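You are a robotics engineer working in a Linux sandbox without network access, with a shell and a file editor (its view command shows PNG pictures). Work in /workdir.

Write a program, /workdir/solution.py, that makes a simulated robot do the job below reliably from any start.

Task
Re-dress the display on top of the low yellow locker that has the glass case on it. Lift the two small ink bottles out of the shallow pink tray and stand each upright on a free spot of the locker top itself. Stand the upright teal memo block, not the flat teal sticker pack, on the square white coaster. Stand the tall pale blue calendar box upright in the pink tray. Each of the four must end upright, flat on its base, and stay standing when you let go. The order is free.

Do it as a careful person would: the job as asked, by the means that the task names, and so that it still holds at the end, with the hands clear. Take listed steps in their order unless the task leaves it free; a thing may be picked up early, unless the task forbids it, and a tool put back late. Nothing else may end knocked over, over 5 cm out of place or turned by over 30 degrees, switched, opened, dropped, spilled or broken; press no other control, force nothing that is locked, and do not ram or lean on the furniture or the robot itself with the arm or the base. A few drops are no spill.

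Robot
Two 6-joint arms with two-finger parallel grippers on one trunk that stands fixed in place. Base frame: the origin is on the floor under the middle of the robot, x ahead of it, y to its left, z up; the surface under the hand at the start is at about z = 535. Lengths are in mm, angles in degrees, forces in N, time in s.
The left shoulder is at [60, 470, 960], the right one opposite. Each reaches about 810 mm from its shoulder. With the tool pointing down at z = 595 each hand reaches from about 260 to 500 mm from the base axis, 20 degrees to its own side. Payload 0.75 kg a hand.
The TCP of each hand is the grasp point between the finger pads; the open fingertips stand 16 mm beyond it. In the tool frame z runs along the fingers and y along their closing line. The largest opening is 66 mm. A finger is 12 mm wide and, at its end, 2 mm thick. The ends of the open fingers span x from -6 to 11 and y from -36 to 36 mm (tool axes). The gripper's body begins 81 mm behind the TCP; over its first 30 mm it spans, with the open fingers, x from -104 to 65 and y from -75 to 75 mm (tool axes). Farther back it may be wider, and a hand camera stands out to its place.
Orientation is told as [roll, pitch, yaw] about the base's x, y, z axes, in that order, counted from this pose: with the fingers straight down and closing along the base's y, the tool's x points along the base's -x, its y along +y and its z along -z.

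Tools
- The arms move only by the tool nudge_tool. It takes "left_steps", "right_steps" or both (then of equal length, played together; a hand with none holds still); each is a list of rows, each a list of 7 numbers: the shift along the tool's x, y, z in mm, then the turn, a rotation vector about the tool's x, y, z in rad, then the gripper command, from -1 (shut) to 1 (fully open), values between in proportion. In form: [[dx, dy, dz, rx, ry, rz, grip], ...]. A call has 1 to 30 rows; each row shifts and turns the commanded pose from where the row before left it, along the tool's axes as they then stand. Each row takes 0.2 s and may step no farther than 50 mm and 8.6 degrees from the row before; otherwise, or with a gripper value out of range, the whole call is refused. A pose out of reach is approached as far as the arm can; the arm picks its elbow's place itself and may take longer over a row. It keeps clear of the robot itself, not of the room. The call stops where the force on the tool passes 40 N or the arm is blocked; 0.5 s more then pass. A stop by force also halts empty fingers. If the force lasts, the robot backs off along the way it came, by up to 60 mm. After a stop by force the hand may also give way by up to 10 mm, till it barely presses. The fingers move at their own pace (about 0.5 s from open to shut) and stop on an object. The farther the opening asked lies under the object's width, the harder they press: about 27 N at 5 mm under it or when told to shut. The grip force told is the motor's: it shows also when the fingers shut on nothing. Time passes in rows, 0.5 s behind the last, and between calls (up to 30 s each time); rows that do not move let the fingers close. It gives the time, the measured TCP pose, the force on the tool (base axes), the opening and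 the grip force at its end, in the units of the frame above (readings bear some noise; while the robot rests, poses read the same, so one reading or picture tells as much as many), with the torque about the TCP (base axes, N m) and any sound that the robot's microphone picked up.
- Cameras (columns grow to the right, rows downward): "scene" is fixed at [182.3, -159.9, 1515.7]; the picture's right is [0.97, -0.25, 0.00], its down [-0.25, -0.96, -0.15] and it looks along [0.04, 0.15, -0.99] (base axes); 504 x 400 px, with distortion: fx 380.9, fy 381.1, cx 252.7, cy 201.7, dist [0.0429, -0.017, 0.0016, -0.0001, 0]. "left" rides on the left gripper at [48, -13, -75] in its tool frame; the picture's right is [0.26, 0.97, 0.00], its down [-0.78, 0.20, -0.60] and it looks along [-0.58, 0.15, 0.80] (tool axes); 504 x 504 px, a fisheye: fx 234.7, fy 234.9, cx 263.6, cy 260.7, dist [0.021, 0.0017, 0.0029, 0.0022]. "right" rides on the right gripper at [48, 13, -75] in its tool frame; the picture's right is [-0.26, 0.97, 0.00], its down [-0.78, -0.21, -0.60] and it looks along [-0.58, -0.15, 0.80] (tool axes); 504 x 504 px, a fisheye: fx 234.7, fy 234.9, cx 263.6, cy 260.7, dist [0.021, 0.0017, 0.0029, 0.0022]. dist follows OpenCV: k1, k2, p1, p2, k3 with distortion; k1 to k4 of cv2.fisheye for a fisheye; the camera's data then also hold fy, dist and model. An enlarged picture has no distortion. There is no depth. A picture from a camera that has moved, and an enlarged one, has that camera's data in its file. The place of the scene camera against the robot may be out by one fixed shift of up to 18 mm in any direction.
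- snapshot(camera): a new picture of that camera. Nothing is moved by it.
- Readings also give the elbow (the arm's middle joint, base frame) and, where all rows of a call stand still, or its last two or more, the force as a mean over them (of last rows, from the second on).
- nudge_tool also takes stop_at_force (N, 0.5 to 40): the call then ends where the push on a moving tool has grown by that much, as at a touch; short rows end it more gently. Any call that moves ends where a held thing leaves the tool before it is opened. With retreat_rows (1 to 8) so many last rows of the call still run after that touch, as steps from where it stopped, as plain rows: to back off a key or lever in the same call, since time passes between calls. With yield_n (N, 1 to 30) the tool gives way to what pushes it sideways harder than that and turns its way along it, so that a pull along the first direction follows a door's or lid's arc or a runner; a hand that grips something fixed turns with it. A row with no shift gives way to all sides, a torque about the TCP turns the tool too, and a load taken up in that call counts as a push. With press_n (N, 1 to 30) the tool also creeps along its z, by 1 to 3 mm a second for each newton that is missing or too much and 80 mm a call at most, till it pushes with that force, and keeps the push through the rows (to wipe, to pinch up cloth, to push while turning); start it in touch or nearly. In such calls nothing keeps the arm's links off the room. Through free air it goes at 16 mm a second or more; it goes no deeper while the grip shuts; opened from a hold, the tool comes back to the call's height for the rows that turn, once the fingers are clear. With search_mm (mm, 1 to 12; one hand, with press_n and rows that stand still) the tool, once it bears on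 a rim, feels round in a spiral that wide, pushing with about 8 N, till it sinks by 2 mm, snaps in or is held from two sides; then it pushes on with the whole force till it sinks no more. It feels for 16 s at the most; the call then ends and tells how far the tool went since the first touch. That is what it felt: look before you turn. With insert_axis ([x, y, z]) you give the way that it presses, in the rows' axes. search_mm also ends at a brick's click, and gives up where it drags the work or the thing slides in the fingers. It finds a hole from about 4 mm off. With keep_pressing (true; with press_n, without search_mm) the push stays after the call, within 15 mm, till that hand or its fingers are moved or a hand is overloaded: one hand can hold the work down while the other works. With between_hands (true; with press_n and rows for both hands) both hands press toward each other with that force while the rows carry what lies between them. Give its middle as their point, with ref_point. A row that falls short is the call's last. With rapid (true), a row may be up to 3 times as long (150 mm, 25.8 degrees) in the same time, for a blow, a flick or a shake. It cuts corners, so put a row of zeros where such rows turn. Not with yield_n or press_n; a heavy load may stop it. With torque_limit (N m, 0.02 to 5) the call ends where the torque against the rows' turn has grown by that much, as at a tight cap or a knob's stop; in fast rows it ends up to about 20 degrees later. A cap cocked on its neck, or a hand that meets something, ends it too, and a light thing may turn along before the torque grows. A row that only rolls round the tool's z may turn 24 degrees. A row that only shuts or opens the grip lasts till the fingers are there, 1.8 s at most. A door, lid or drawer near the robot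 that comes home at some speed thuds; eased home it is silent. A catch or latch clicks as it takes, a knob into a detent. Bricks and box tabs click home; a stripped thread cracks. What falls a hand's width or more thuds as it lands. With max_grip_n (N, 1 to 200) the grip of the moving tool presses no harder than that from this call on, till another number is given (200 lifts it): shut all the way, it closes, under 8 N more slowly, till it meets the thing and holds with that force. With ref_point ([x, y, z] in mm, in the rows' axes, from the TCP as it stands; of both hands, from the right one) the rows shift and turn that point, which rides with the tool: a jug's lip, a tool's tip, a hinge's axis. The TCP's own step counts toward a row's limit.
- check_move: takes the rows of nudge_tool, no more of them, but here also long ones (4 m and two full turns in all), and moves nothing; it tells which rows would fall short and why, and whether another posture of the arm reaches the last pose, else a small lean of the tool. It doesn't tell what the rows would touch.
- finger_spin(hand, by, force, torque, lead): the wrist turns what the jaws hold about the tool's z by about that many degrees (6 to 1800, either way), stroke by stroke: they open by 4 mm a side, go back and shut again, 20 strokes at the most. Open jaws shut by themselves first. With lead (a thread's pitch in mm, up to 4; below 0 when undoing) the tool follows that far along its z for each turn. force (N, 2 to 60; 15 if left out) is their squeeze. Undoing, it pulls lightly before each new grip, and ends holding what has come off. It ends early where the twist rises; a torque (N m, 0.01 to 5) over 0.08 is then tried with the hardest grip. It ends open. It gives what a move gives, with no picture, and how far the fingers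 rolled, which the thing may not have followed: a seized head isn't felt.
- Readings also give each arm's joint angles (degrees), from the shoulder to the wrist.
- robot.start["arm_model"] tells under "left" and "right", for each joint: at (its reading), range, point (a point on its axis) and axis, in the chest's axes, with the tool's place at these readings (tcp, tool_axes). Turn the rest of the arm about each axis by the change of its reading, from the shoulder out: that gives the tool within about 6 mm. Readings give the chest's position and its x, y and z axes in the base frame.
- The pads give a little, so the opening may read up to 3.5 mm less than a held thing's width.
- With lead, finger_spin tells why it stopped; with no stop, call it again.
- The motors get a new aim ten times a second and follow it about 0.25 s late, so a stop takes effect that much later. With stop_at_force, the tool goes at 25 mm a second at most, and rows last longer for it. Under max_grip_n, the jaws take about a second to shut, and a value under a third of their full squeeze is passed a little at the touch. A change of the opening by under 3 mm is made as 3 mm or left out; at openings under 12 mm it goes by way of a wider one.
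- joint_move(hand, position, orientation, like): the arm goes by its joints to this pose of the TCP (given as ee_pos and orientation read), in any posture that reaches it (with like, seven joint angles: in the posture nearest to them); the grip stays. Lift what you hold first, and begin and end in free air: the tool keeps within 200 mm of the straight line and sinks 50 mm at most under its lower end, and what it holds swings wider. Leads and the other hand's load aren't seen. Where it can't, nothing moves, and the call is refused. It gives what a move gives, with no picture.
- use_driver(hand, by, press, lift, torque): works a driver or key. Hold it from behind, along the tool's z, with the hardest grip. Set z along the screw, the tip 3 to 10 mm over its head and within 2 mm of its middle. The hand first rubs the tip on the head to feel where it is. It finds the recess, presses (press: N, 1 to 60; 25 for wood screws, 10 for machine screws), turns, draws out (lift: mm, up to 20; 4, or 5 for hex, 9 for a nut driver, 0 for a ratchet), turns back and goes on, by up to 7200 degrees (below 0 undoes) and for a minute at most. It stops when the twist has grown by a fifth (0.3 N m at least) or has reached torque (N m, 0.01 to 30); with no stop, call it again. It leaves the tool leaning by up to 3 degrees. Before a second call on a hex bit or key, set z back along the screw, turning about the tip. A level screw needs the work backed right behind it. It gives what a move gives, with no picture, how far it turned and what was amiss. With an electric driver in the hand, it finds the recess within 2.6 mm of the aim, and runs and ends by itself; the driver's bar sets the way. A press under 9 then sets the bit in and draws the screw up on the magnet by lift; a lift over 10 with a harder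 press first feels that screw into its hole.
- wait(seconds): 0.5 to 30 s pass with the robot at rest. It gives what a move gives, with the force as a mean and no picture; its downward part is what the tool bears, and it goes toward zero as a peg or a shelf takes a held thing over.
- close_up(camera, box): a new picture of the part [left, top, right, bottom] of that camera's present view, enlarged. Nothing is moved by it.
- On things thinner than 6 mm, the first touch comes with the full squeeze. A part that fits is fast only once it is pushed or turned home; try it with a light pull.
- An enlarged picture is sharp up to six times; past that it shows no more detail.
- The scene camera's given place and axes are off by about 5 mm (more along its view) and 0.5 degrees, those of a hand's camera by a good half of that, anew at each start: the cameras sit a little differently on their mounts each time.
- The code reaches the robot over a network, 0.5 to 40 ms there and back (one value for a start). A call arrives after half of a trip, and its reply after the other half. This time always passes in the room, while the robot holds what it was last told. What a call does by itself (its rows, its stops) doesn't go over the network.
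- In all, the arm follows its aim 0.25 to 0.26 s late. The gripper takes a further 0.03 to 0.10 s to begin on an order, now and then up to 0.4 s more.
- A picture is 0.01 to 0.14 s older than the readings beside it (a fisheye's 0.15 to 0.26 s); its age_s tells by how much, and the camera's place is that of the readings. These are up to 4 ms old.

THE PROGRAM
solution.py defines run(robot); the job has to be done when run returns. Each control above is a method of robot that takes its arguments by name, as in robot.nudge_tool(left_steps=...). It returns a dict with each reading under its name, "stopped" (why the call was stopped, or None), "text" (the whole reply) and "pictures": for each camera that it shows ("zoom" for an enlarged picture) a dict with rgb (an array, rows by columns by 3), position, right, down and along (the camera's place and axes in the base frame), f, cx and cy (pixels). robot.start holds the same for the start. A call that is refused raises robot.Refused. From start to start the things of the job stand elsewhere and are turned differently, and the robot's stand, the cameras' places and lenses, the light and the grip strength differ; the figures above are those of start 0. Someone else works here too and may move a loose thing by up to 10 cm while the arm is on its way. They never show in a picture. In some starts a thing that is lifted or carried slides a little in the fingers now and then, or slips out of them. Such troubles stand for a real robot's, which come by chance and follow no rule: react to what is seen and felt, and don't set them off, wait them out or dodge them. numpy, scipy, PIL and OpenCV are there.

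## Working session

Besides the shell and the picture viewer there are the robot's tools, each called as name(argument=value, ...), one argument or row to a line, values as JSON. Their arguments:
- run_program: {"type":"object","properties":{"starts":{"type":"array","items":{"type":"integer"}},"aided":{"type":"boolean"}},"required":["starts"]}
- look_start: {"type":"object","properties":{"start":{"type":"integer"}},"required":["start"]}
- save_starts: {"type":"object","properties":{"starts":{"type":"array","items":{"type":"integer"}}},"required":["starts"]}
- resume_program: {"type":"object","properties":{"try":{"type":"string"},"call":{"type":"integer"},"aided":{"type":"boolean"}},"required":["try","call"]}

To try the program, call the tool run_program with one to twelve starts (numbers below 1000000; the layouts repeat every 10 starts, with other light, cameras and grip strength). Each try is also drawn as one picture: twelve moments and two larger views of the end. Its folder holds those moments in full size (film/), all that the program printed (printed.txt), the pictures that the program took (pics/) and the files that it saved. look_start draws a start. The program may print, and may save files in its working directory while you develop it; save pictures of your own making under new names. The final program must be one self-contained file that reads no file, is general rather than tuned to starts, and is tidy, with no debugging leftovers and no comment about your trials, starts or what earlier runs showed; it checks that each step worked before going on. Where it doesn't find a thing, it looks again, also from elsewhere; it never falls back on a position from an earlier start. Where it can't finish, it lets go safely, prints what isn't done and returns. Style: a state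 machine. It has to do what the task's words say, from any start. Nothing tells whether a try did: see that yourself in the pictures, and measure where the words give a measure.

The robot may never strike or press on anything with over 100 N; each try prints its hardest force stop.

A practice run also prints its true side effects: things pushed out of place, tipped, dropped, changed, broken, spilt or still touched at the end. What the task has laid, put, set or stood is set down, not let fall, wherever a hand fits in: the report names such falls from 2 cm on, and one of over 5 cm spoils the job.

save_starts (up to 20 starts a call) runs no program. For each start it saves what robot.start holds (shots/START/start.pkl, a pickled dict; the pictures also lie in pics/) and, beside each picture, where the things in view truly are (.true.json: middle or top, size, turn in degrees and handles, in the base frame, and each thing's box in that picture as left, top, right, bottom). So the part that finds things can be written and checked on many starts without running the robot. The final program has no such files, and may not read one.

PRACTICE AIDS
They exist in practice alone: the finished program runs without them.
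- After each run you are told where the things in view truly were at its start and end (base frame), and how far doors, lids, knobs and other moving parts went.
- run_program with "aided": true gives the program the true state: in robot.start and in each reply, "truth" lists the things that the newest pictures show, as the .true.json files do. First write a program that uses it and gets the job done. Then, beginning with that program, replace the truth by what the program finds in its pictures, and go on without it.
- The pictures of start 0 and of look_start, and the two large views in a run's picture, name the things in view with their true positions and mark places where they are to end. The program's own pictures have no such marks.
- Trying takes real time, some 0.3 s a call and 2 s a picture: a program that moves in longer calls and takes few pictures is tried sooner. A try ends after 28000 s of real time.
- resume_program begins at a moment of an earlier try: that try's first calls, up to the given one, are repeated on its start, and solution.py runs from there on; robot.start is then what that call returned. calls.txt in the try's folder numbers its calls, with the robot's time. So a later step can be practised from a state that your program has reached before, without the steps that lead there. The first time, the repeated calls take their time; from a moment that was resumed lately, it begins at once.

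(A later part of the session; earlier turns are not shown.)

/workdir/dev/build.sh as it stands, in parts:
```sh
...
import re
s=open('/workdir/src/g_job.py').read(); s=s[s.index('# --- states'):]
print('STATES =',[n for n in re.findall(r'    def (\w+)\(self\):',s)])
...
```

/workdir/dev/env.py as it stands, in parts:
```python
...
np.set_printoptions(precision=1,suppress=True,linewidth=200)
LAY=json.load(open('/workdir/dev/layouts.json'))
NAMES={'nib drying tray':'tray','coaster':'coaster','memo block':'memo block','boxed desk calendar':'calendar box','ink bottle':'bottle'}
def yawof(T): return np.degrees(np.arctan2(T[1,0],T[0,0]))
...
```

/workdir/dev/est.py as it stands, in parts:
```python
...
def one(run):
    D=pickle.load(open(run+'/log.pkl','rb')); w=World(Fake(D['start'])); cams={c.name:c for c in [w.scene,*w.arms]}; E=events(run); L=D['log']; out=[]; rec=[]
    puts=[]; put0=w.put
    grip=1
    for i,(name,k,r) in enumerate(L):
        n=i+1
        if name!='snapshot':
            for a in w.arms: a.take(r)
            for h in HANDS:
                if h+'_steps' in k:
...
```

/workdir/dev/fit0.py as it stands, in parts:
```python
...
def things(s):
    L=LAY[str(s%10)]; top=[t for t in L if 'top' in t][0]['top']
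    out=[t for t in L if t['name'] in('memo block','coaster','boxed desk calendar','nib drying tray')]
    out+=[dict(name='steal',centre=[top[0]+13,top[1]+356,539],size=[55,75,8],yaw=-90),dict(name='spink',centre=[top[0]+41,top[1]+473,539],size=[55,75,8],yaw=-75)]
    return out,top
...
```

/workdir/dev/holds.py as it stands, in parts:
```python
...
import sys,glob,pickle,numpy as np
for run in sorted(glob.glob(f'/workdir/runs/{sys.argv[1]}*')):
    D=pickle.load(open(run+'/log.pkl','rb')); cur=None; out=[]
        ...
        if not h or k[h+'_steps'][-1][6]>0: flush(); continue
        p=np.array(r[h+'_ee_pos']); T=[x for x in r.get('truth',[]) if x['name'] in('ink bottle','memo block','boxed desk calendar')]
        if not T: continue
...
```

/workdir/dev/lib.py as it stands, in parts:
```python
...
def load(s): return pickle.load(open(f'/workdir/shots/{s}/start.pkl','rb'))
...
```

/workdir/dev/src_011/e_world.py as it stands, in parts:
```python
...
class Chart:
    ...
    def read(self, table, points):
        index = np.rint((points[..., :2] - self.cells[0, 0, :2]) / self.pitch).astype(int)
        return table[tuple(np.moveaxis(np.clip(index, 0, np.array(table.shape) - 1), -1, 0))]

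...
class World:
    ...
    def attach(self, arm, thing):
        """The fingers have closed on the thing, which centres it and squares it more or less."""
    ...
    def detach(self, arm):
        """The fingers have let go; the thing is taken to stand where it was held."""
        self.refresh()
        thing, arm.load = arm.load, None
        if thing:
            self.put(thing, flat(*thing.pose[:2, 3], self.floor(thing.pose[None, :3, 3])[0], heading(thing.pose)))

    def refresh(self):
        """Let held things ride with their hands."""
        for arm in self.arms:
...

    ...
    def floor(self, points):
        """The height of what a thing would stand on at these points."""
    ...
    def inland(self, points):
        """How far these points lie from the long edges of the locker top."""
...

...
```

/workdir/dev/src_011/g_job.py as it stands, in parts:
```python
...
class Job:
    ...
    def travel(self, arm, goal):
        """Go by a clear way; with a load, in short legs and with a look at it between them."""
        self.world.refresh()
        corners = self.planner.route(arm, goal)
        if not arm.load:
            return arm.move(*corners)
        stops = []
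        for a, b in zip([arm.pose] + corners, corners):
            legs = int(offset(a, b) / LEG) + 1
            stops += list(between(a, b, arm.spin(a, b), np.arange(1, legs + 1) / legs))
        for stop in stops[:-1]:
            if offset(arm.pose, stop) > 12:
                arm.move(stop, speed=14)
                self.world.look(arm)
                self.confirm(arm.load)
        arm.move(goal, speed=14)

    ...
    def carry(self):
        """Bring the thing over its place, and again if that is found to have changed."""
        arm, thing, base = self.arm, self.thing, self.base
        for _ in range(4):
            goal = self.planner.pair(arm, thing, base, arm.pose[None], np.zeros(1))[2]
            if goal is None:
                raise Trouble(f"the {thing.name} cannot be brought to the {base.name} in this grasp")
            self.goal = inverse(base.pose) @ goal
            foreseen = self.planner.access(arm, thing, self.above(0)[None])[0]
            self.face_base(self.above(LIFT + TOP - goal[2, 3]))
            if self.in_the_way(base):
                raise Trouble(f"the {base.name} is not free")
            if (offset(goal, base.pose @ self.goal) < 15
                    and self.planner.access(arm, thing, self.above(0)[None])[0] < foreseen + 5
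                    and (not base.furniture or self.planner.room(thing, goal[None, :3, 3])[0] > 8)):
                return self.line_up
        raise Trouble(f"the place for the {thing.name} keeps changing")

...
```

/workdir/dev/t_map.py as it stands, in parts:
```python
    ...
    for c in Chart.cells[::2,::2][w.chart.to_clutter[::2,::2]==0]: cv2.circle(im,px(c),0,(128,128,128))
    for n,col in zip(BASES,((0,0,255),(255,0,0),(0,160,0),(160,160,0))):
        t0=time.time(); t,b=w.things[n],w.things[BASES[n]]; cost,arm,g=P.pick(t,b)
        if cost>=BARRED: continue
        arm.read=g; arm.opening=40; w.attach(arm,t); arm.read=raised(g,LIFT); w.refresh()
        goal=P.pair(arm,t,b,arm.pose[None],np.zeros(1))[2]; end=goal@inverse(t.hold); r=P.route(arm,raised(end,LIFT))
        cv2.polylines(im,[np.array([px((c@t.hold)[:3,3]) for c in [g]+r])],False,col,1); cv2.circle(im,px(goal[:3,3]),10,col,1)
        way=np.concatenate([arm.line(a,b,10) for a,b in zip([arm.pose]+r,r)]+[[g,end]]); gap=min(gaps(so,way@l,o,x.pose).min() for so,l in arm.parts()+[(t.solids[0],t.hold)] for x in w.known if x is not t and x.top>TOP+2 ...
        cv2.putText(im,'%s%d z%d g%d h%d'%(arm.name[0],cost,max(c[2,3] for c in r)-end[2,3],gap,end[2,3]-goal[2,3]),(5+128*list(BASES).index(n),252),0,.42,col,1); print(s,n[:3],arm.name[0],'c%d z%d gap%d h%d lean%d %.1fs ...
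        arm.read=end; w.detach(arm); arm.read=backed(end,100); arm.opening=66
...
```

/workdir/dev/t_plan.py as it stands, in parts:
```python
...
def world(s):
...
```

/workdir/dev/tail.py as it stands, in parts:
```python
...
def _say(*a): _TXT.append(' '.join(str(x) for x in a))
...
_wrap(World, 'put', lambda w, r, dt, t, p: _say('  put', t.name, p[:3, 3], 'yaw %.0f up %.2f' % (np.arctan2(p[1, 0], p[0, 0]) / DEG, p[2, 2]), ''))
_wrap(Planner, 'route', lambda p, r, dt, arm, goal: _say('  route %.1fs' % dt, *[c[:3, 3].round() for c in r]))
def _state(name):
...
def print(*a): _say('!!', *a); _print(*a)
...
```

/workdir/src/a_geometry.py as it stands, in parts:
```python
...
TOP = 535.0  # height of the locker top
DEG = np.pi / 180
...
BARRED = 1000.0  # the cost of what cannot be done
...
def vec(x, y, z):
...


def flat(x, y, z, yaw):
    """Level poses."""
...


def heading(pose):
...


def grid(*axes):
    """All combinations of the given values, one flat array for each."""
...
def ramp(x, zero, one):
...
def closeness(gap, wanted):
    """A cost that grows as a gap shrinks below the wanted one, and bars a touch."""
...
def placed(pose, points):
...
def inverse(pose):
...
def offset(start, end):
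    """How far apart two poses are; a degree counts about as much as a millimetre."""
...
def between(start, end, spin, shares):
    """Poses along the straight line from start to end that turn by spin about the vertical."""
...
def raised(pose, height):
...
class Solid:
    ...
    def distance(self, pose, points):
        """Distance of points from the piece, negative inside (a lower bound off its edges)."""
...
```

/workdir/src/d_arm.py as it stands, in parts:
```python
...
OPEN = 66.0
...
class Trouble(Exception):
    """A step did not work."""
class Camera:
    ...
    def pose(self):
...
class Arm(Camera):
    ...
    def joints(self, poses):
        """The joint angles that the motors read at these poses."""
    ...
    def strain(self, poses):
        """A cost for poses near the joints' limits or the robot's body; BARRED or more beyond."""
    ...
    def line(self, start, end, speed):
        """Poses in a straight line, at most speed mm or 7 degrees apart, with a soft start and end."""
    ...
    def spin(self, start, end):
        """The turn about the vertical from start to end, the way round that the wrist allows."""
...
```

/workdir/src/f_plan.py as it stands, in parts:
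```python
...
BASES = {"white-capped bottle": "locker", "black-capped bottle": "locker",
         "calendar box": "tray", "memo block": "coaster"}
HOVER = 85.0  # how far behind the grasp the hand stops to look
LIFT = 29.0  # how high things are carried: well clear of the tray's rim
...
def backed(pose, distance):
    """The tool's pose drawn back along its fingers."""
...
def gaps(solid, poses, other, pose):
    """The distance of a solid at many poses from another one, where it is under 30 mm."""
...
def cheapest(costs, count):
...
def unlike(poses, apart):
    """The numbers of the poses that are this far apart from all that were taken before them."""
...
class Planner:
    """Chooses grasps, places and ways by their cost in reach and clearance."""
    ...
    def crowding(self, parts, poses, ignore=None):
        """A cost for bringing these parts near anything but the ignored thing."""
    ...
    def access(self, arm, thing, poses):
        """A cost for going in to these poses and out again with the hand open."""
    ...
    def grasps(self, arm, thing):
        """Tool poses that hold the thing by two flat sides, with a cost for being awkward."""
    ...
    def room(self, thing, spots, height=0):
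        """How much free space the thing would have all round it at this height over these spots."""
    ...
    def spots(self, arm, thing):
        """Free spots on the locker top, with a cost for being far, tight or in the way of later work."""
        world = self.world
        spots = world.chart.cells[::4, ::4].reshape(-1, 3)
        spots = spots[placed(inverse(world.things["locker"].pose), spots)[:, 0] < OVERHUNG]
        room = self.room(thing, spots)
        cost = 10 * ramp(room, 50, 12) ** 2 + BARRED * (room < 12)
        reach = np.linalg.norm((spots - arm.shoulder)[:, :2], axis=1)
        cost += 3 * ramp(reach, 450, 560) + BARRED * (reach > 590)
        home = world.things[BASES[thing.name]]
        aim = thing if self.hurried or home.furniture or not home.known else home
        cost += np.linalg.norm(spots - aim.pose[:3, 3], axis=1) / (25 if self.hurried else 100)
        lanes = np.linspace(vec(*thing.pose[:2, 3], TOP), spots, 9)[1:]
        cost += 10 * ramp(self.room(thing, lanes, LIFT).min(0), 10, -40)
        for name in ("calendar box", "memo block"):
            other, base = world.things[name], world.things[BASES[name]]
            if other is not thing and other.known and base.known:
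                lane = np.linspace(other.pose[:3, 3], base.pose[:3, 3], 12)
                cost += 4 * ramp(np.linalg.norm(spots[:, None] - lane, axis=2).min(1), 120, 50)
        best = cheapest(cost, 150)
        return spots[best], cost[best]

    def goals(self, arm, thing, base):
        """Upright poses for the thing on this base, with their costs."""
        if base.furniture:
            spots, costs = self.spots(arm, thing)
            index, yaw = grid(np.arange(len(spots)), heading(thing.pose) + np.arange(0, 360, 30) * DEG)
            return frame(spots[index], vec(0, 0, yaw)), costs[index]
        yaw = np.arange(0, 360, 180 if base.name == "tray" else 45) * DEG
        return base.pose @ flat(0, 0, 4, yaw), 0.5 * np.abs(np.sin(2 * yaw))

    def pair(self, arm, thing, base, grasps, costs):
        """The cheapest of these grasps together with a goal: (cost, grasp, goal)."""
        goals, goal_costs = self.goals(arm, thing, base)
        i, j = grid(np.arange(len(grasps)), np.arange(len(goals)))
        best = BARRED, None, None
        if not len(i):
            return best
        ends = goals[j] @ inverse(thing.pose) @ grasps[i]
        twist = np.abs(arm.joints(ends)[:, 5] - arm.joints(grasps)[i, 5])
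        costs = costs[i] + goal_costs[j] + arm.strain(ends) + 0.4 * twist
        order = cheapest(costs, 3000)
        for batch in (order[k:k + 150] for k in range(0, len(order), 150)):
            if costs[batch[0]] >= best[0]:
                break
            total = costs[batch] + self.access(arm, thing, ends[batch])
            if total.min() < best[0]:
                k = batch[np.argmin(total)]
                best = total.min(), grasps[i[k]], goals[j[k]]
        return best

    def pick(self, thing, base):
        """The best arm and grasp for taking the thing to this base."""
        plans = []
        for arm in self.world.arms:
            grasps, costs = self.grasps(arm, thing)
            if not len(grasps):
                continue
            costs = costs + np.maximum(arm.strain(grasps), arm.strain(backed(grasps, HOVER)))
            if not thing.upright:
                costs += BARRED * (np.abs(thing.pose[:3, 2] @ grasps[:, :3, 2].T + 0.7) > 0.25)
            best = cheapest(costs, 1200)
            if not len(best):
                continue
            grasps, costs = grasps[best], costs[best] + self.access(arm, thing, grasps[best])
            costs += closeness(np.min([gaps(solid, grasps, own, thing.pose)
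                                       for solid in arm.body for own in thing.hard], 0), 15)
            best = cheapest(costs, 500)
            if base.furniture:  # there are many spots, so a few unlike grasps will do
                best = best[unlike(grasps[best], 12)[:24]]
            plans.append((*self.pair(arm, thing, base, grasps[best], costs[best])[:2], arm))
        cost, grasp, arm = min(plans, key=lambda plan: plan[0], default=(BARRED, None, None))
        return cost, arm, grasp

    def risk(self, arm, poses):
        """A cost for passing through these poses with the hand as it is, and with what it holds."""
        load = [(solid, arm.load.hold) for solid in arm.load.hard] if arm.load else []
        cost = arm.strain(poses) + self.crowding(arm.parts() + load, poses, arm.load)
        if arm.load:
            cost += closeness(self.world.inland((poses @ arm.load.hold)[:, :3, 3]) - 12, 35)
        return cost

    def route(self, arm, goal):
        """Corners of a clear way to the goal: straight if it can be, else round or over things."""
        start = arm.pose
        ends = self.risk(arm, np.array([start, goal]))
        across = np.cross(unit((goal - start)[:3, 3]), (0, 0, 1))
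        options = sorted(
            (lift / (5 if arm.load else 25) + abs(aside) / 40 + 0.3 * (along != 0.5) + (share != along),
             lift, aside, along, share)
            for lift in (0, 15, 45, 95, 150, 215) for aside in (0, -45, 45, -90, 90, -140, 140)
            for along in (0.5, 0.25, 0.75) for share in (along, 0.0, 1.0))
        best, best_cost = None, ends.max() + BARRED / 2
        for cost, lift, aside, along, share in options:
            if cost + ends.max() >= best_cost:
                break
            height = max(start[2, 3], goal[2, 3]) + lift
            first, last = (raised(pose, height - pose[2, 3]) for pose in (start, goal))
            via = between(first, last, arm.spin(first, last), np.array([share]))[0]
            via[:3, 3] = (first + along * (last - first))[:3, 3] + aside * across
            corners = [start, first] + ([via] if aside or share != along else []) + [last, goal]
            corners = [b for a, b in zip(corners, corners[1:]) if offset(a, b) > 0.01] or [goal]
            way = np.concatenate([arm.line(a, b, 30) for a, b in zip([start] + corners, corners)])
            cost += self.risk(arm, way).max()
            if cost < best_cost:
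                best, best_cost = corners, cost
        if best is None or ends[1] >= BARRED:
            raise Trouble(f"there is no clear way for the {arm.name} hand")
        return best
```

```bash
cd /workdir && export OMP_NUM_THREADS=1 OPENBLAS_NUM_THREADS=1; cat > dev/moves.py <<'E'
"""moves.py RUN: things of the job that truly moved while not in the hand"""
import sys,glob,pickle,numpy as np,json
LAY=json.load(open('/workdir/dev/layouts.json'))
N=('ink bottle','memo block','boxed desk calendar','nib drying tray','coaster')
for run in sorted(glob.glob(f'/workdir/runs/{sys.argv[1]}*')):
    D=pickle.load(open(run+'/log.pkl','rb')); s=int(run.split('start')[-1].split('_')[0]); out=[]
    last={n:[x for x in LAY[str(s%10)] if x['name']==n] for n in N}; near={n:False for n in N}
    for i,(name,k,r) in enumerate(D['log']):
        h=next((h for h in('left','right') if h+'_steps' in k),None)
        if not h: continue
        p=np.array(r[h+'_ee_pos']); shut=k[h+'_steps'][-1][6]<0
        for n in N:
            X=[x for x in r.get('truth',[]) if x['name']==n]
            if shut and n in N[:3] and any(np.linalg.norm(np.array(x['centre'])-p)<75 for x in X+last[n]): near[n]=True
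            if len(X)!=len(last[n]): continue
            for x in X:
                y=min(last[n],key=lambda y:np.linalg.norm(np.subtract(x['centre'],y['centre']))); d=np.linalg.norm(np.subtract(x['centre'],y['centre']))
                if d>4 and not near[n]: out.append('%s #%d %s %s -> %s yaw %d %d tilt %d hand %s %s'%(run.split('/')[-1],i+1,n[:8],y['centre'],x['centre'],y['yaw'],x['yaw'],x['tilt'],p.round(),shut))
            last[n]=X; near[n]&=shut
    for l in out[:6]: print(l)
E
python3 dev/moves.py 011 | cut -c1-190 | head -20
cat > dev/ed.py <<'E'
def sub(f,a,b):
    s=open('/workdir/src/'+f).read(); assert s.count(a)==1,(f,s.count(a),a); open('/workdir/src/'+f,'w').write(s.replace(a,b))
def span(f,a,z,b):
    """replace from a up to (not including) z"""
    s=open('/workdir/src/'+f).read(); i=s.index(a); j=s.index(z,i+1) if z else len(s); open('/workdir/src/'+f,'w').write(s[:i]+b+s[j:])
E
python3 - <<'E'
exec(open('/workdir/dev/ed.py').read())
span('f_plan.py','    def pair(','    def pick(','''    def pairs(self, arm, thing, base, grasps, costs, slack=0):
        """The cheapest pairs of one of these grasps and a goal, the best first: costs, grasps, goals."""
        goals, goal_costs = self.goals(arm, thing, base)
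        i, j = grid(np.arange(len(grasps)), np.arange(len(goals)))
        totals = np.full(len(i), BARRED)
        if len(i):
            ends = goals[j] @ inverse(thing.pose) @ grasps[i]
            twist = np.abs(arm.joints(ends)[:, 5] - arm.joints(grasps)[i, 5])
            costs = costs[i] + goal_costs[j] + arm.strain(ends) + 0.4 * twist
            order = cheapest(costs, 3000)
            for batch in (order[k:k + 150] for k in range(0, len(order), 150)):
                if costs[batch[0]] < totals.min() + slack:
                    totals[batch] = costs[batch] + self.access(arm, thing, ends[batch])
        best = cheapest(totals, 400)
        return totals[best], grasps[i[best]], goals[j[best]]

''')
span('f_plan.py','            plans.append((*self.pair','    def risk(','''            costs, grasps, _ = self.pairs(arm, thing, base, grasps[best], costs[best])
            plans += zip(costs[:1], [arm], grasps)
        return min(plans, key=lambda plan: plan[0], default=(BARRED, None, None))

    def delivery(self, arm, base):
        """The goal on this base for the held thing that is cheapest with the way there counted in."""
        thing, best, least = arm.load, None, BARRED
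        costs, _, goals = self.pairs(arm, thing, base, arm.pose[None], np.zeros(1), slack=10)
        for k in unlike(goals, 45)[:8]:
            over = raised(goals[k], TOP + LIFT - goals[k, 2, 3]) @ inverse(thing.hold)
            cost = costs[k] + self.route(arm, over, least - costs[k] - 2)[0]
            if cost < least:
                best, least = goals[k], cost
        return best

    def refuge(self, arm):
        """A pose close by in which the held thing can be set down upright, if there is one."""
        thing = arm.load
        x, y = grid(*[np.arange(-48, 49, 8)] * 2)
        spots = thing.pose[:3, 3] + vec(x, y, 0)
        poses = flat(spots[:, 0], spots[:, 1], self.world.floor(spots), heading(thing.pose))
        ends = poses @ inverse(thing.hold)
        costs = np.hypot(x, y) / 4 + self.risk(arm, raised(ends, 5)) + self.access(arm, thing, ends)
        return poses[np.argmin(costs)] if costs.min() < 60 else None

''')
span('f_plan.py','    def route(','        start = arm.pose','''    def route(self, arm, goal, budget=BARRED):
        """Cost and corners of a clear way to the goal: straight if it can be, else round or over things."""
''')
span('f_plan.py','        best, best_cost = None, ends.max()',None,'''        best, least = None, min(budget, BARRED / 2) + (ends[0] >= BARRED) * ends[0]
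        for cost, lift, aside, along, share in options:
            if cost + ends.max() >= least:
                break
            height = max(start[2, 3], goal[2, 3]) + lift
            first, last = (raised(pose, height - pose[2, 3]) for pose in (start, goal))
            via = between(first, last, arm.spin(first, last), np.array([share]))[0]
            via[:3, 3] = (first + along * (last - first))[:3, 3] + aside * across
            corners = [start, first] + ([via] if aside or share != along else []) + [last, goal]
            corners = [b for a, b in zip(corners, corners[1:]) if offset(a, b) > 0.01] or [goal]
            way = np.concatenate([arm.line(a, b, 30) for a, b in zip([start] + corners, corners)])
            cost += self.risk(arm, way).max()
            if cost < least:
                best, least = corners, cost
        return (least - (ends[0] >= BARRED) * ends[0], best) if best and ends[1] < BARRED else (BARRED, None)
''')
sub('g_job.py','''        corners = self.planner.route(arm, goal)
''','''        corners = self.planner.route(arm, goal)[1]
        if not corners:
            raise Trouble(f"there is no clear way for the {arm.name} hand")
''')
sub('g_job.py','goal = self.planner.pair(arm, thing, base, arm.pose[None], np.zeros(1))[2]','goal = self.planner.delivery(arm, base)')
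s=open('/workdir/dev/t_map.py').read()
s=s.replace("arm.read=raised(g,LIFT)","arm.read=raised(g,TOP+LIFT-t.bottom)").replace("goal=P.pair(arm,t,b,arm.pose[None],np.zeros(1))[2]; end=goal@inverse(t.hold); r=P.route(arm,raised(end,LIFT))","goal=P.delivery(arm,b)\n        if goal is None: print('NONE'); w.detach(arm); continue\n        end=goal@inverse(t.hold); rc,r=P.route(arm,raised(end,TOP+LIFT-goal[2,3]))").replace("'c%d z%d gap%d h%d lean%d %.1fs'%(cost,","'c%d+%d z%d gap%d h%d lean%d %.1fs'%(cost,rc,")
open('/workdir/dev/t_map.py','w').write(s)
s=open('/workdir/dev/tail.py').read()
s=s.replace("lambda p, r, dt, arm, goal: _say('  route %.1fs' % dt, *[c[:3, 3].round() for c in r])","lambda p, r, dt, arm, goal, *a: _say('  route %.1fs cost %.0f' % (dt, r[0]), *[c[:3, 3].round() for c in r[1] or ()])")
open('/workdir/dev/tail.py','w').write(s)
E
python3 dev/t_map.py 2>&1 | tail -12
```

```text
011_start10 #95 ink bott [286.0, -45.0, 563.0] -> [281.0, -49.0, 563.0] yaw -168 -169 tilt 0 hand [273. -71. 642.] False
011_start5 #28 boxed de [360.0, -225.0, 590.0] -> [358.0, -233.0, 590.0] yaw 147 139 tilt 0 hand [ 462. -249.  599.] True
0 whi r c3+0 z29 gap23 h23 lean0 1.5s | 0 bla r c13+0 z29 gap30 h27 lean6 1.0s | 0 cal r c2+0 z25 gap30 h80 lean17 0.4s | 0 mem l c2+0 z25 gap29 h74 lean6 0.5s
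1 whi r c18+1 z29 gap16 h32 lean3 1.4s | 1 bla r c28+10 z74 gap18 h32 lean12 5.3s | 1 cal r c0+0 z25 gap21 h80 lean0 0.5s | 1 mem l c2+0 z25 gap30 h70 lean12 0.4s
2 whi r c18+7 z44 gap11 h27 lean0 5.7s | 2 bla r c19+2 z29 gap14 h32 lean12 1.1s | 2 cal r c1+0 z25 gap30 h80 lean6 0.4s | 2 mem l c1+0 z25 gap30 h70 lean11 0.4s
3 whi r c21+3 z29 gap12 h23 lean12 3.4s | 3 bla r c31+14 z74 gap17 h27 lean17 5.6s | 3 cal r c0+3 z25 gap13 h80 lean0 3.0s | 3 mem l c3+2 z25 gap16 h74 lean17 2.0s
4 whi r c5+0 z29 gap30 h26 lean6 1.2s | 4 bla r c29+4 z29 gap21 h37 lean17 1.0s | 4 cal r c5+3 z25 gap11 h80 lean12 0.9s | 4 mem l c6+1 z25 gap19 h74 lean23 0.6s
5 whi r c31+12 z74 gap7 h37 lean0 7.8s | 5 bla r c40+4 z29 gap11 h37 lean18 8.9s | 5 cal r c0+1 z25 gap14 h79 lean6 0.6s | 5 mem l c1+2 z25 gap16 h70 lean12 1.1s
6 whi r c12+1 z29 gap14 h23 lean6 1.5s | 6 bla r c17+0 z29 gap23 h32 lean18 1.0s | 6 cal r c0+1 z25 gap16 h80 lean5 0.7s | 6 mem l c3+0 z25 gap21 h69 lean12 0.4s
7 whi r c16+1 z29 gap14 h27 lean18 1.4s | 7 bla r c4+0 z29 gap17 h27 lean12 1.3s | 7 cal r c1+0 z25 gap30 h80 lean17 0.4s | 7 mem l c0+0 z25 gap30 h70 lean6 0.4s
8 whi r c12+1 z29 gap17 h23 lean0 1.3s | 8 bla r c6+0 z29 gap23 h32 lean17 1.1s | 8 cal r c2+9 z70 gap17 h80 lean6 7.3s | 8 mem l c15+3 z25 gap19 h79 lean18 2.0s
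9 whi r c5+0 z29 gap23 h26 lean6 1.3s | 9 bla r c21+2 z29 gap23 h37 lean23 0.7s | 9 cal r c13+15 z70 gap13 h84 lean24 8.7s | 9 mem l c24+2 z25 gap13 h79 lean14 0.5s
```

View /workdir/view/o.png

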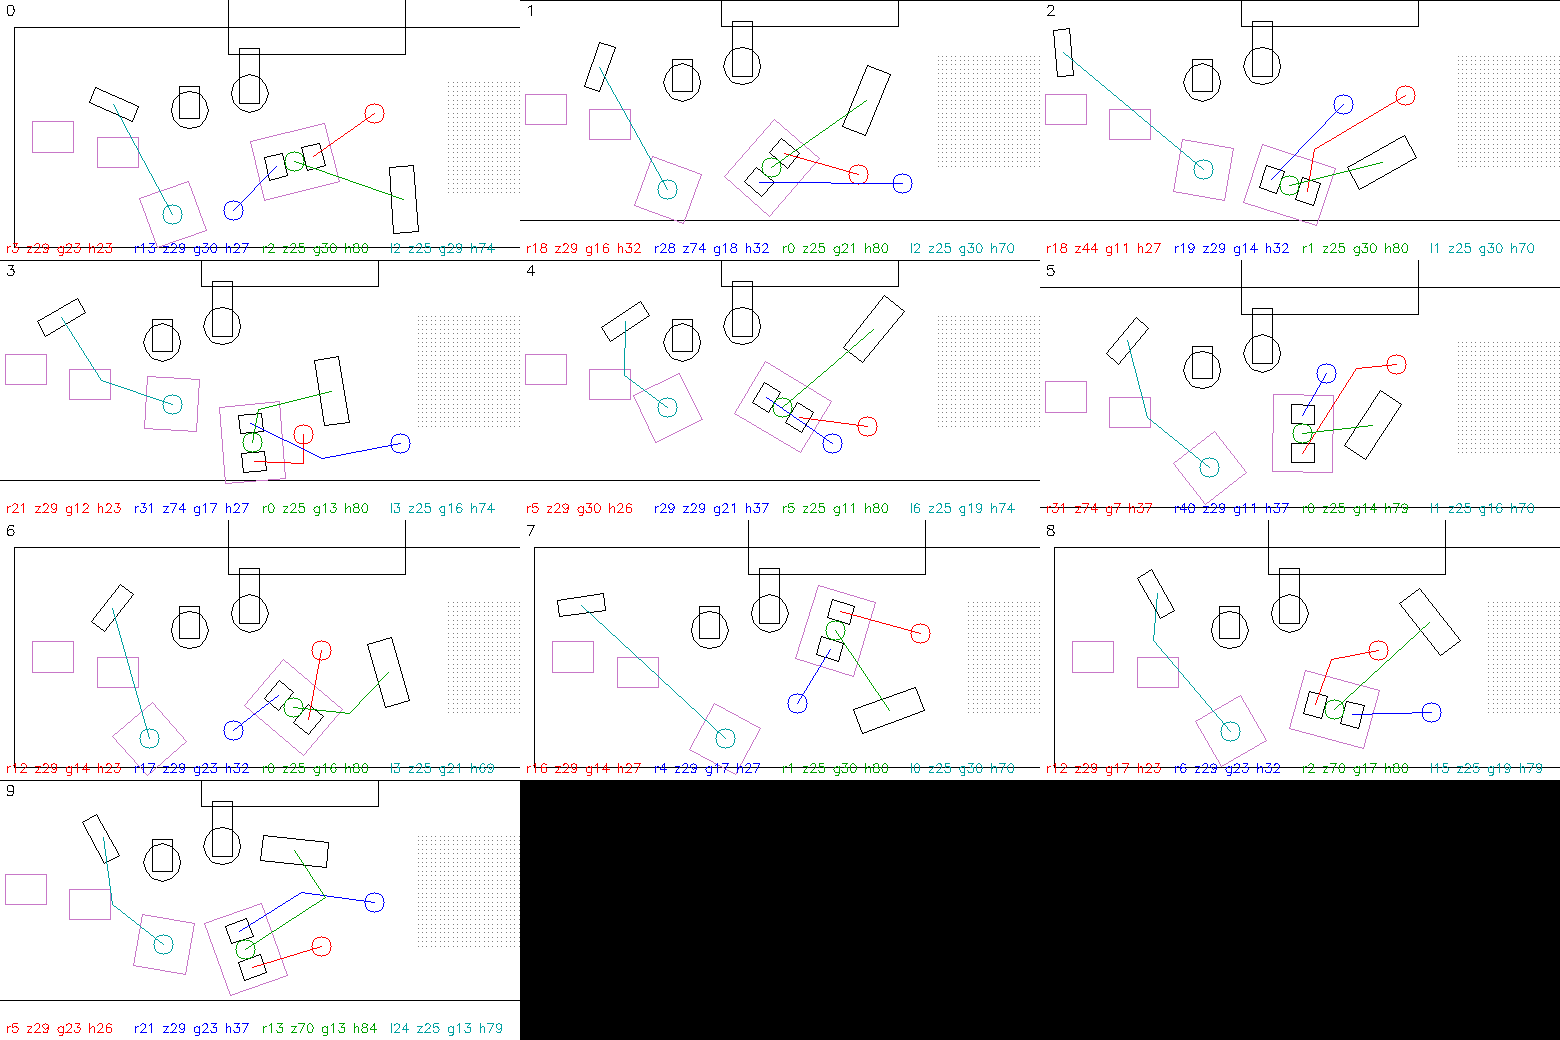

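```bash
cd /workdir && export OMP_NUM_THREADS=1 OPENBLAS_NUM_THREADS=1; python3 - <<'E'
exec(open('/workdir/dev/ed.py').read())
span('f_plan.py','        home = world.things[BASES[thing.name]]','        best = cheapest(cost, 150)','''        home = world.things[BASES[thing.name]]
        aim = thing if self.hurried or home.furniture or not home.known else home
        cost += np.linalg.norm(spots - aim.pose[:3, 3], axis=1) / (25 if self.hurried else 100)
        lanes = np.linspace(vec(*thing.pose[:2, 3], TOP), spots, 9)[1:]
        cost += 10 * ramp(self.room(thing, lanes, LIFT).min(0), 10, -40)
        for name in BASES:
            other, base = world.things[name], world.things[BASES[name]]
            if other is thing or not (other.known and base.known):
                continue
            if not base.furniture:
                lane = np.linspace(other.pose[:3, 3], base.pose[:3, 3], 12)
                cost += 7 * ramp(np.linalg.norm(spots[:, None] - lane, axis=2).min(1), 135, 60)
            elif other.bottom > TOP + 2:  # leave the near spots for the bottle that is still in the tray
                cost += 5 * ramp(np.linalg.norm(spots - other.pose[:3, 3], axis=1), 260, 100)
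''')
s=open('/workdir/dev/t_map.py').read()
s=s.replace("for n,col in zip(BASES,((0,0,255),(255,0,0),(0,160,0),(160,160,0))):","O=list(BASES); O[:2]=sorted(O[:2],key=lambda n:w.things[n].pose[1,3] if ORD=='y' else P.pick(w.things[n],w.things['locker'])[0])\n    for n,col in zip(O,((0,0,255),(255,0,0),(0,160,0),(160,160,0))):").replace("ims=[]","ims=[]; ORD=os.environ.get('ORD','y')",1).replace("list(BASES).index(n)","O.index(n)")
open('/workdir/dev/t_map.py','w').write(s)
E
(ORD=y python3 dev/t_map.py > /tmp/a.txt 2>&1 &  ORD=c python3 dev/t_map.py > /tmp/b.txt 2>&1; wait); cut -c1-135 /tmp/a.txt | tail; echo; cut -c1-135 /tmp/b.txt | tail
```

```text
0 whi r c4+0 z29 gap21 h23 lean0 1.6s | 0 bla r c14+0 z29 gap30 h27 lean6 1.0s | 0 cal r c2+0 z25 gap29 h80 lean17 0.4s | 0 mem l c2+0 
1 whi r c22+1 z29 gap16 h32 lean3 1.3s | 1 bla r c28+10 z74 gap18 h32 lean12 5.5s | 1 cal r c0+0 z25 gap21 h80 lean0 0.5s | 1 mem l c2+
2 whi r c19+7 z44 gap11 h27 lean0 5.6s | 2 bla r c21+2 z29 gap14 h32 lean12 1.1s | 2 cal r c1+0 z25 gap30 h80 lean6 0.4s | 2 mem l c1+0
3 whi r c21+12 z44 gap8 h23 lean12 4.9s | 3 bla r c29+13 z44 gap10 h32 lean17 6.8s | 3 cal r c0+3 z25 gap17 h80 lean0 2.6s | 3 mem l c3
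4 whi r c8+0 z29 gap30 h26 lean6 1.2s | 4 bla r c29+4 z29 gap21 h37 lean17 1.0s | 4 cal r c5+3 z25 gap11 h80 lean12 0.8s | 4 mem l c6+1
5 whi r c34+17 z74 gap7 h32 lean12 8.5s | 5 bla r c40+4 z29 gap11 h37 lean18 9.4s | 5 cal r c0+1 z25 gap14 h79 lean6 0.6s | 5 mem l c1+
6 whi r c20+1 z29 gap14 h23 lean6 1.9s | 6 bla r c17+0 z29 gap28 h32 lean17 1.1s | 6 cal r c0+1 z25 gap28 h80 lean5 0.7s | 6 mem l c3+0
7 whi r c19+1 z29 gap21 h27 lean18 1.5s | 7 bla r c5+0 z29 gap17 h27 lean12 1.3s | 7 cal r c1+0 z25 gap30 h80 lean17 0.4s | 7 mem l c0+
8 bla r c9+0 z29 gap17 h32 lean17 1.3s | 8 whi r c12+0 z29 gap17 h23 lean0 1.1s | 8 cal r c2+9 z70 gap17 h80 lean6 8.0s | 8 mem l c15+3
9 whi r c7+0 z29 gap22 h27 lean6 1.4s | 9 bla r c22+1 z29 gap30 h37 lean23 0.6s | 9 cal r c13+15 z70 gap13 h84 lean24 8.8s | 9 mem l c2

0 whi r c4+0 z29 gap21 h23 lean0 1.5s | 0 bla r c14+0 z29 gap30 h27 lean6 1.0s | 0 cal r c2+0 z25 gap29 h80 lean17 0.4s | 0 mem l c2+0 
1 whi r c22+1 z29 gap16 h32 lean3 1.4s | 1 bla r c28+10 z74 gap18 h32 lean12 5.6s | 1 cal r c0+0 z25 gap21 h80 lean0 0.5s | 1 mem l c2+
2 whi r c19+7 z44 gap11 h27 lean0 5.5s | 2 bla r c21+2 z29 gap14 h32 lean12 1.0s | 2 cal r c1+0 z25 gap30 h80 lean6 0.4s | 2 mem l c1+0
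3 whi r c21+12 z44 gap8 h23 lean12 4.7s | 3 bla r c29+13 z44 gap10 h32 lean17 6.6s | 3 cal r c0+3 z25 gap17 h80 lean0 2.8s | 3 mem l c3
4 whi r c8+0 z29 gap30 h26 lean6 1.4s | 4 bla r c29+4 z29 gap21 h37 lean17 1.0s | 4 cal r c5+3 z25 gap11 h80 lean12 0.9s | 4 mem l c6+1
5 whi r c34+17 z74 gap7 h32 lean12 8.7s | 5 bla r c40+4 z29 gap11 h37 lean18 9.2s | 5 cal r c0+1 z25 gap14 h79 lean6 0.6s | 5 mem l c1+
6 bla r c16+0 z29 gap24 h27 lean0 1.4s | 6 whi r c16+0 z29 gap31 h32 lean17 1.2s | 6 cal r c0+1 z25 gap29 h80 lean5 0.7s | 6 mem l c3+0
7 bla r c7+0 z29 gap17 h27 lean12 1.7s | 7 whi r c16+1 z29 gap21 h27 lean18 1.3s | 7 cal r c1+0 z25 gap30 h80 lean17 0.4s | 7 mem l c0+
8 bla r c9+0 z29 gap17 h32 lean17 1.3s | 8 whi r c12+0 z29 gap17 h23 lean0 1.1s | 8 cal r c2+9 z70 gap17 h80 lean6 7.8s | 8 mem l c15+3
9 whi r c7+0 z29 gap22 h27 lean6 1.3s | 9 bla r c22+1 z29 gap30 h37 lean23 0.5s | 9 cal r c13+15 z70 gap13 h84 lean24 9.2s | 9 mem l c2
```

```bash
cd /workdir && export OMP_NUM_THREADS=1 OPENBLAS_NUM_THREADS=1; cat > dev/v.py <<'E'
src=open('/workdir/dev/t_plan.py').read().split("if __name__")[0]; exec(src)
def why(P,arm,poses,load):
    w=P.world; out=[]; names=['fa','fb','body','wrist','motor','cam','load','cap']
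    parts=arm.parts(None if load else OPEN)+([(s,arm.load.hold) for s in arm.load.hard] if load else [])
    for t in w.known:
        if t is arm.load or t is T: continue
        for k,o in enumerate(t.hard):
            G=[gaps(so,poses@l,o,t.pose).min() for so,l in parts]; tall=placed(t.pose,o.corners)[:,2].max()>TOP+20
            c=closeness(min(G),25 if tall else 6)
            if c>1: out.append('%s%d/%s g%.0f c%.0f'%(t.name[:3],k,names[np.argmin(G)],min(G),c))
    out.append('strain %.0f'%arm.strain(poses).max()); out.append('chart %.0f'%max(w.chart.crowding(placed(poses@l,so.skin)).max() for so,l in parts))
    if load: out.append('edge %.0f'%closeness(w.inland((poses@arm.load.hold)[:,:3,3])-12,35).max())
    return ' '.join(out)
for s in map(int,sys.argv[1:]):
    w=world(s); P=Planner(w); O=list(BASES); O[:2]=sorted(O[:2],key=lambda n:w.things[n].pose[1,3])
    for n in O[:3]:
        T=t=w.things[n]; b=w.things[BASES[n]]; cost,arm,g=P.pick(t,b); print(s,n[:5],'c%.0f'%cost,'grasp:',why(P,arm,np.array([g,backed(g,45),backed(g,85)]),False))
        arm.read=g; arm.opening=t.size[1]; w.attach(arm,t); arm.read=raised(g,TOP+LIFT-t.bottom); w.refresh()
        goal=P.delivery(arm,b); end=goal@inverse(t.hold); over=raised(end,TOP+LIFT-goal[2,3]); rc,r=P.route(arm,over)
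        way=np.concatenate([arm.line(a,c,10) for a,c in zip([arm.pose]+r,r)])
        print('    goal',goal[:2,3],'spin %.0f'%(arm.spin(g,end)/DEG),'room %.0f'%P.room(t,goal[None,:3,3])[0],why(P,arm,np.array([end,backed(end,45),backed(end,85)]),False)); print('    way %.0f:'%rc,why(P,arm,way,True),'| straight:',why(P,arm,arm.line(arm.pose,over,10),True))
        arm.read=end; w.detach(arm); arm.read=backed(end,100); arm.opening=66
E
python3 dev/v.py 1 3 5 8 9 2>&1 | cut -c1-220
```

```text
1 white c23 grasp: strain 5 chart 0
    goal [ 342. -236.] spin 180 room 40 strain 2 chart 0
    way 1: strain 1 chart 0 edge 0 | straight: strain 1 chart 0 edge 0
1 black c28 grasp: strain 3 chart 0
    goal [ 326. -316.] spin -150 room 24 strain 3 chart 2
    way 11: strain 2 chart 0 edge 0 | straight: whi0/load g-9 c1598 whi1/load g-16 c1973 strain 2 chart 0 edge 0
1 calen c1 grasp: strain 0 chart 0
    goal [355. -78.] spin -19 room -70 strain 0 chart 0
    way 0: strain 0 chart 0 edge 0 | straight: strain 0 chart 0 edge 0
3 white c22 grasp: strain 3 chart 0
    goal [ 326. -332.] spin -90 room 24 cal0/wrist g12 c2 strain 4 chart 1
    way 6: cal0/fa g10 c4 strain 3 chart 1 edge 1 | straight: cal0/fa g6 c15 strain 3 chart 1 edge 1
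3 black c29 grasp: strain 4 chart 0
    goal [ 342. -172.] spin -150 room 12 strain 1 chart 0
    way 13: cal0/cam g12 c2 strain 6 chart 0 edge 0 | straight: cal0/load g15 c1 strain 1118 chart 0 edge 0
3 calen c0 grasp: strain 0 chart 0
    goal [328. -79.] spin 176 room -70 strain 0 chart 0
    way 3: bla0/load g16 c1 strain 1 chart 0 edge 0 | straight: bla0/load g-9 c1598 bla1/load g-1 c1195 strain 0 chart 0 edge 0
5 white c35 grasp: cal0/body g10 c4 strain 1 chart 0
    goal [ 470. -300.] spin -60 room 46 cal0/fa g6 c14 strain 1 chart 2
    way 16: cal0/fa g8 c8 bla1/load g14 c2 strain 0 chart 0 edge 0 | straight: cal0/fa g-22 c2272 bla0/load g3 c29 bla1/load g11 c3 strain 0 chart 0 edge 0
5 black c40 grasp: cal0/cam g11 c3 strain 3 chart 0
    goal [ 454. -140.] spin -60 room 14 strain 8 chart 0
    way 5: cal0/cam g12 c2 strain 4 chart 0 edge 0 | straight: cal0/cam g12 c2 strain 4 chart 0 edge 0
5 calen c0 grasp: strain 0 chart 0
    goal [344. -98.] spin 32 room -70 strain 0 chart 0
    way 1: strain 0 chart 0 edge 0 | straight: bla0/load g12 c2 strain 0 chart 0 edge 0
8 black c9 grasp: strain 0 chart 0
    goal [ 310. -348.] spin 0 room 53 strain 0 chart 0
    way 0: strain 0 chart 0 edge 0 | straight: strain 0 chart 0 edge 0
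8 white c12 grasp: strain 1 chart 0
    goal [ 422. -236.] spin 30 room 43 strain 1 chart 0
    way 1: strain 0 chart 0 edge 0 | straight: strain 0 chart 0 edge 0
8 calen c3 grasp: strain 1 chart 0
    goal [ 315. -155.] spin 217 room -70 strain 0 chart 0
    way 10: strain 0 chart 0 edge 0 | straight: whi0/load g-9 c1598 whi1/load g-22 c2273 strain 0 chart 0 edge 0
9 white c7 grasp: strain 2 chart 0
    goal [ 406. -284.] spin -120 room 60 strain 0 chart 0
    way 0: strain 0 chart 0 edge 0 | straight: strain 0 chart 0 edge 0
9 black c21 grasp: strain 7 chart 0
    goal [ 342. -204.] spin -60 room 33 strain 0 chart 0
    way 1: strain 1 chart 0 edge 0 | straight: strain 1 chart 0 edge 0
9 calen c14 grasp: loc1/body g13 c2 loc2/body g13 c2 strain 3 chart 0
    goal [352. -67.] spin 297 room -70 strain 33 chart 0
    way 15: loc1/body g13 c2 loc2/body g13 c2 strain 1 chart 0 edge 0 | straight: loc1/motor g-23 c2312 loc2/motor g-23 c2312 strain 2657 chart 0 edge 0
```

```bash
cd /workdir && export OMP_NUM_THREADS=1 OPENBLAS_NUM_THREADS=1; python3 - <<'E'
exec(open('/workdir/dev/ed.py').read())
sub('f_plan.py','cost = 10 * ramp(room, 50, 12) ** 2 + BARRED * (room < 12)','cost = 8 * ramp(room, 40, 10) ** 2 + BARRED * (room < 10)')
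sub('f_plan.py','arm.strain(ends) + 0.4 * twist','arm.strain(ends) + (0.6 if thing.small else 2) * twist')
sub('f_plan.py','cost += 5 * ramp(np.linalg.norm(spots - other.pose[:3, 3], axis=1), 260, 100)','cost += 8 * ramp(np.linalg.norm(spots - other.pose[:3, 3], axis=1), 280, 100)')
E
(python3 dev/t_map.py > /tmp/a.txt 2>&1 &  python3 dev/v.py 1 3 5 > /tmp/b.txt 2>&1; wait); cut -c1-175 /tmp/a.txt | tail; cut -c1-200 /tmp/b.txt | grep -v calen
```

```text
0 whi r c6+0 z29 gap21 h23 lean0 1.4s | 0 bla r c12+0 z29 gap30 h27 lean6 1.0s | 0 cal r c3+0 z25 gap30 h80 lean17 0.4s | 0 mem l c3+0 z25 gap29 h74 lean6 0.5s
1 whi r c23+1 z29 gap16 h32 lean3 1.3s | 1 bla r c26+10 z74 gap18 h32 lean12 5.1s | 1 cal r c1+0 z25 gap21 h80 lean0 0.4s | 1 mem l c5+0 z25 gap22 h70 lean12 0.5s
2 whi r c18+7 z44 gap11 h27 lean0 5.3s | 2 bla r c21+4 z29 gap9 h32 lean12 1.6s | 2 cal r c2+0 z25 gap31 h80 lean6 0.4s | 2 mem l c2+0 z25 gap30 h70 lean11 0.4s
3 whi r c20+12 z44 gap8 h23 lean12 4.7s | 3 bla r c25+0 z29 gap17 h27 lean17 1.3s | 3 cal r c1+4 z25 gap11 h80 lean0 1.7s | 3 mem l c3+2 z25 gap16 h74 lean17 0.7s
4 whi r c10+0 z29 gap30 h26 lean6 1.3s | 4 bla r c27+4 z29 gap21 h37 lean17 1.0s | 4 cal r c9+2 z25 gap11 h83 lean6 0.7s | 4 mem l c8+1 z25 gap19 h74 lean23 0.7s
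5 whi r c35+12 z74 gap7 h37 lean0 8.1s | 5 bla r c38+4 z29 gap11 h37 lean18 8.8s | 5 cal r c0+1 z25 gap14 h79 lean6 0.5s | 5 mem l c2+1 z25 gap22 h69 lean6 0.8s
6 whi r c21+0 z29 gap24 h31 lean18 1.5s | 6 bla r c11+0 z29 gap15 h27 lean0 1.3s | 6 cal r c0+10 z70 gap18 h80 lean5 3.5s | 6 mem l c5+0 z25 gap21 h69 lean12 0.5s
7 whi r c21+1 z29 gap21 h27 lean18 1.6s | 7 bla r c4+0 z29 gap17 h27 lean12 1.4s | 7 cal r c3+0 z25 gap30 h80 lean17 0.4s | 7 mem l c1+0 z25 gap30 h70 lean6 0.4s
8 bla r c10+0 z29 gap29 h32 lean17 1.3s | 8 whi r c12+0 z29 gap17 h23 lean0 1.2s | 8 cal r c3+11 z70 gap18 h80 lean0 5.2s | 8 mem l c20+4 z25 gap19 h79 lean18 2.3s
9 whi r c9+0 z29 gap22 h27 lean6 1.5s | 9 bla r c20+1 z29 gap30 h37 lean23 0.6s | 9 cal r c17+2 z25 gap12 h84 lean18 0.7s | 9 mem l c25+2 z25 gap13 h79 lean14 0.6s
1 white c24 grasp: strain 5 chart 0
    goal [ 342. -236.] spin 180 room 40 strain 2 chart 0
    way 1: strain 1 chart 0 edge 0 | straight: strain 1 chart 0 edge 0
1 black c26 grasp: strain 3 chart 0
    goal [ 326. -316.] spin -150 room 24 strain 3 chart 2
    way 11: strain 2 chart 0 edge 0 | straight: whi0/load g-9 c1598 whi1/load g-16 c1973 strain 2 chart 0 edge 0
    goal [355. -78.] spin -19 room -70 strain 0 chart 0
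    way 0: strain 0 chart 0 edge 0 | straight: strain 0 chart 0 edge 0
3 white c20 grasp: strain 3 chart 0
    goal [ 326. -332.] spin -90 room 24 cal0/wrist g12 c2 strain 4 chart 1
    way 6: cal0/fa g10 c4 strain 3 chart 1 edge 1 | straight: cal0/fa g6 c15 strain 3 chart 1 edge 1
3 black c26 grasp: strain 6 chart 0
    goal [ 326. -172.] spin -60 room 11 strain 1 chart 0
    way 0: strain 0 chart 0 edge 0 | straight: strain 0 chart 0 edge 0
    goal [328. -79.] spin -4 room -70 strain 0 chart 0
    way 4: bla0/load g11 c3 strain 1 chart 0 edge 0 | straight: bla0/load g-9 c1598 bla1/load g-18 c2048 strain 0 chart 0 edge 0
5 white c35 grasp: cal0/body g12 c2 strain 0 chart 0
    goal [ 470. -268.] spin 0 room 29 cal0/motor g8 c9 strain 1 chart 0
    way 12: cal0/load g15 c1 bla1/load g14 c2 strain 0 chart 0 edge 0 | straight: cal0/fb g-12 c1727 bla0/load g-0 c1158 bla1/load g9 c6 strain 0 chart 0 edge 0
5 black c38 grasp: cal0/cam g11 c3 strain 3 chart 0
    goal [ 454. -140.] spin -60 room 14 strain 8 chart 0
    way 5: cal0/cam g12 c2 strain 4 chart 0 edge 0 | straight: cal0/cam g12 c2 strain 4 chart 0 edge 0
    goal [344. -98.] spin 32 room -70 strain 0 chart 0
    way 1: strain 0 chart 0 edge 0 | straight: bla0/load g12 c2 strain 0 chart 0 edge 0
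```

```bash
cd /workdir && export OMP_NUM_THREADS=1 OPENBLAS_NUM_THREADS=1; python3 - <<'E'
exec(open('/workdir/dev/ed.py').read())
span('f_plan.py','        for name in BASES:\n            other, base','    def goals(','''        for name in ("calendar box", "memo block"):
            other, base = world.things[name], world.things[BASES[name]]
            if other is not thing and other.known and base.known:
                spin = (heading(base.pose) - heading(other.pose) + np.pi / 2) % np.pi - np.pi / 2
                end = flat(*base.pose[:3, 3], heading(other.pose) + spin)
                sweep = between(other.pose, end, spin, np.linspace(0, 1, 12))
                cost += 16 * ramp(other.solids[0].distance(sweep, spots + (0, 0, 30)).min(0), 55, 25)
        best = cheapest(cost, 200)
        spots, cost = spots[best], cost[best]
        for other in world.known:
            if thing.small and other.small and other is not thing and other.bottom > TOP + 2 and len(best):
                lanes = np.linspace(other.pose[:3, 3], spots, 9)  # that bottle will need a spot and a way, too
                near = np.linalg.norm(lanes[:, None] - spots[:, None], axis=-1).min(0)
                cost = cost + (cost - cost[0] + 14 * ramp(near, 90, 55)).min(1)
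        return spots, cost

''')
sub('f_plan.py','(lift / (5 if arm.load else 25)','(lift / (3.5 if arm.load else 25)')
E
(python3 dev/t_map.py > /tmp/a.txt 2>&1 &  python3 dev/v.py 1 3 5 > /tmp/b.txt 2>&1; wait); cut -c1-175 /tmp/a.txt | tail
```

```text
0 whi r c6+0 z29 gap23 h23 lean0 1.4s | 0 bla r c10+0 z29 gap30 h27 lean6 0.9s | 0 cal r c3+0 z25 gap30 h80 lean17 0.4s | 0 mem l c3+0 z25 gap29 h74 lean6 0.5s
1 whi r c23+3 z29 gap10 h32 lean3 1.5s | 1 bla r c23+1 z29 gap16 h32 lean12 0.9s | 1 cal r c1+0 z25 gap19 h80 lean0 0.5s | 1 mem l c5+0 z25 gap22 h70 lean12 0.4s
2 whi r c16+10 z44 gap11 h27 lean0 5.7s | 2 bla r c18+0 z29 gap16 h32 lean12 0.7s | 2 cal r c2+0 z25 gap29 h80 lean6 0.4s | 2 mem l c2+0 z25 gap30 h70 lean11 0.4s
3 whi r c24+12 z29 gap7 h23 lean12 4.2s | 3 bla r c34+0 z29 gap17 h27 lean17 2.0s | 3 cal r c1+4 z25 gap11 h80 lean0 1.3s | 3 mem l c3+2 z25 gap16 h74 lean17 0.6s
4 whi r c8+0 z29 gap30 h26 lean6 1.1s | 4 bla r c26+4 z29 gap19 h37 lean17 1.0s | 4 cal r c8+2 z25 gap11 h83 lean6 0.7s | 4 mem l c8+1 z25 gap19 h74 lean23 0.6s
5 whi r c32+15 z74 gap7 h37 lean0 7.8s | 5 bla r c38+4 z29 gap11 h37 lean18 8.4s | 5 cal r c0+1 z25 gap14 h79 lean6 0.5s | 5 mem l c2+1 z25 gap22 h69 lean6 0.7s
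6 whi r c18+2 z29 gap30 h23 lean6 1.7s | 6 bla r c15+0 z29 gap24 h32 lean17 1.2s | 6 cal r c0+0 z25 gap30 h80 lean5 0.5s | 6 mem l c5+0 z25 gap21 h69 lean12 0.5s
7 whi r c23+0 z29 gap15 h27 lean18 3.3s | 7 bla r c4+0 z29 gap17 h27 lean12 1.4s | 7 cal r c3+0 z25 gap30 h80 lean17 0.4s | 7 mem l c1+0 z25 gap30 h70 lean6 0.4s
8 bla r c14+0 z29 gap29 h32 lean17 1.3s | 8 whi r c21+0 z29 gap17 h23 lean0 1.2s | 8 cal r c3+15 z70 gap18 h80 lean0 6.4s | 8 mem l c20+4 z25 gap19 h79 lean18 1.8s
9 whi r c6+0 z29 gap20 h27 lean6 1.3s | 9 bla r c20+1 z29 gap30 h37 lean23 0.6s | 9 cal r c17+2 z25 gap12 h84 lean18 0.6s | 9 mem l c25+2 z25 gap13 h79 lean14 0.5s
```

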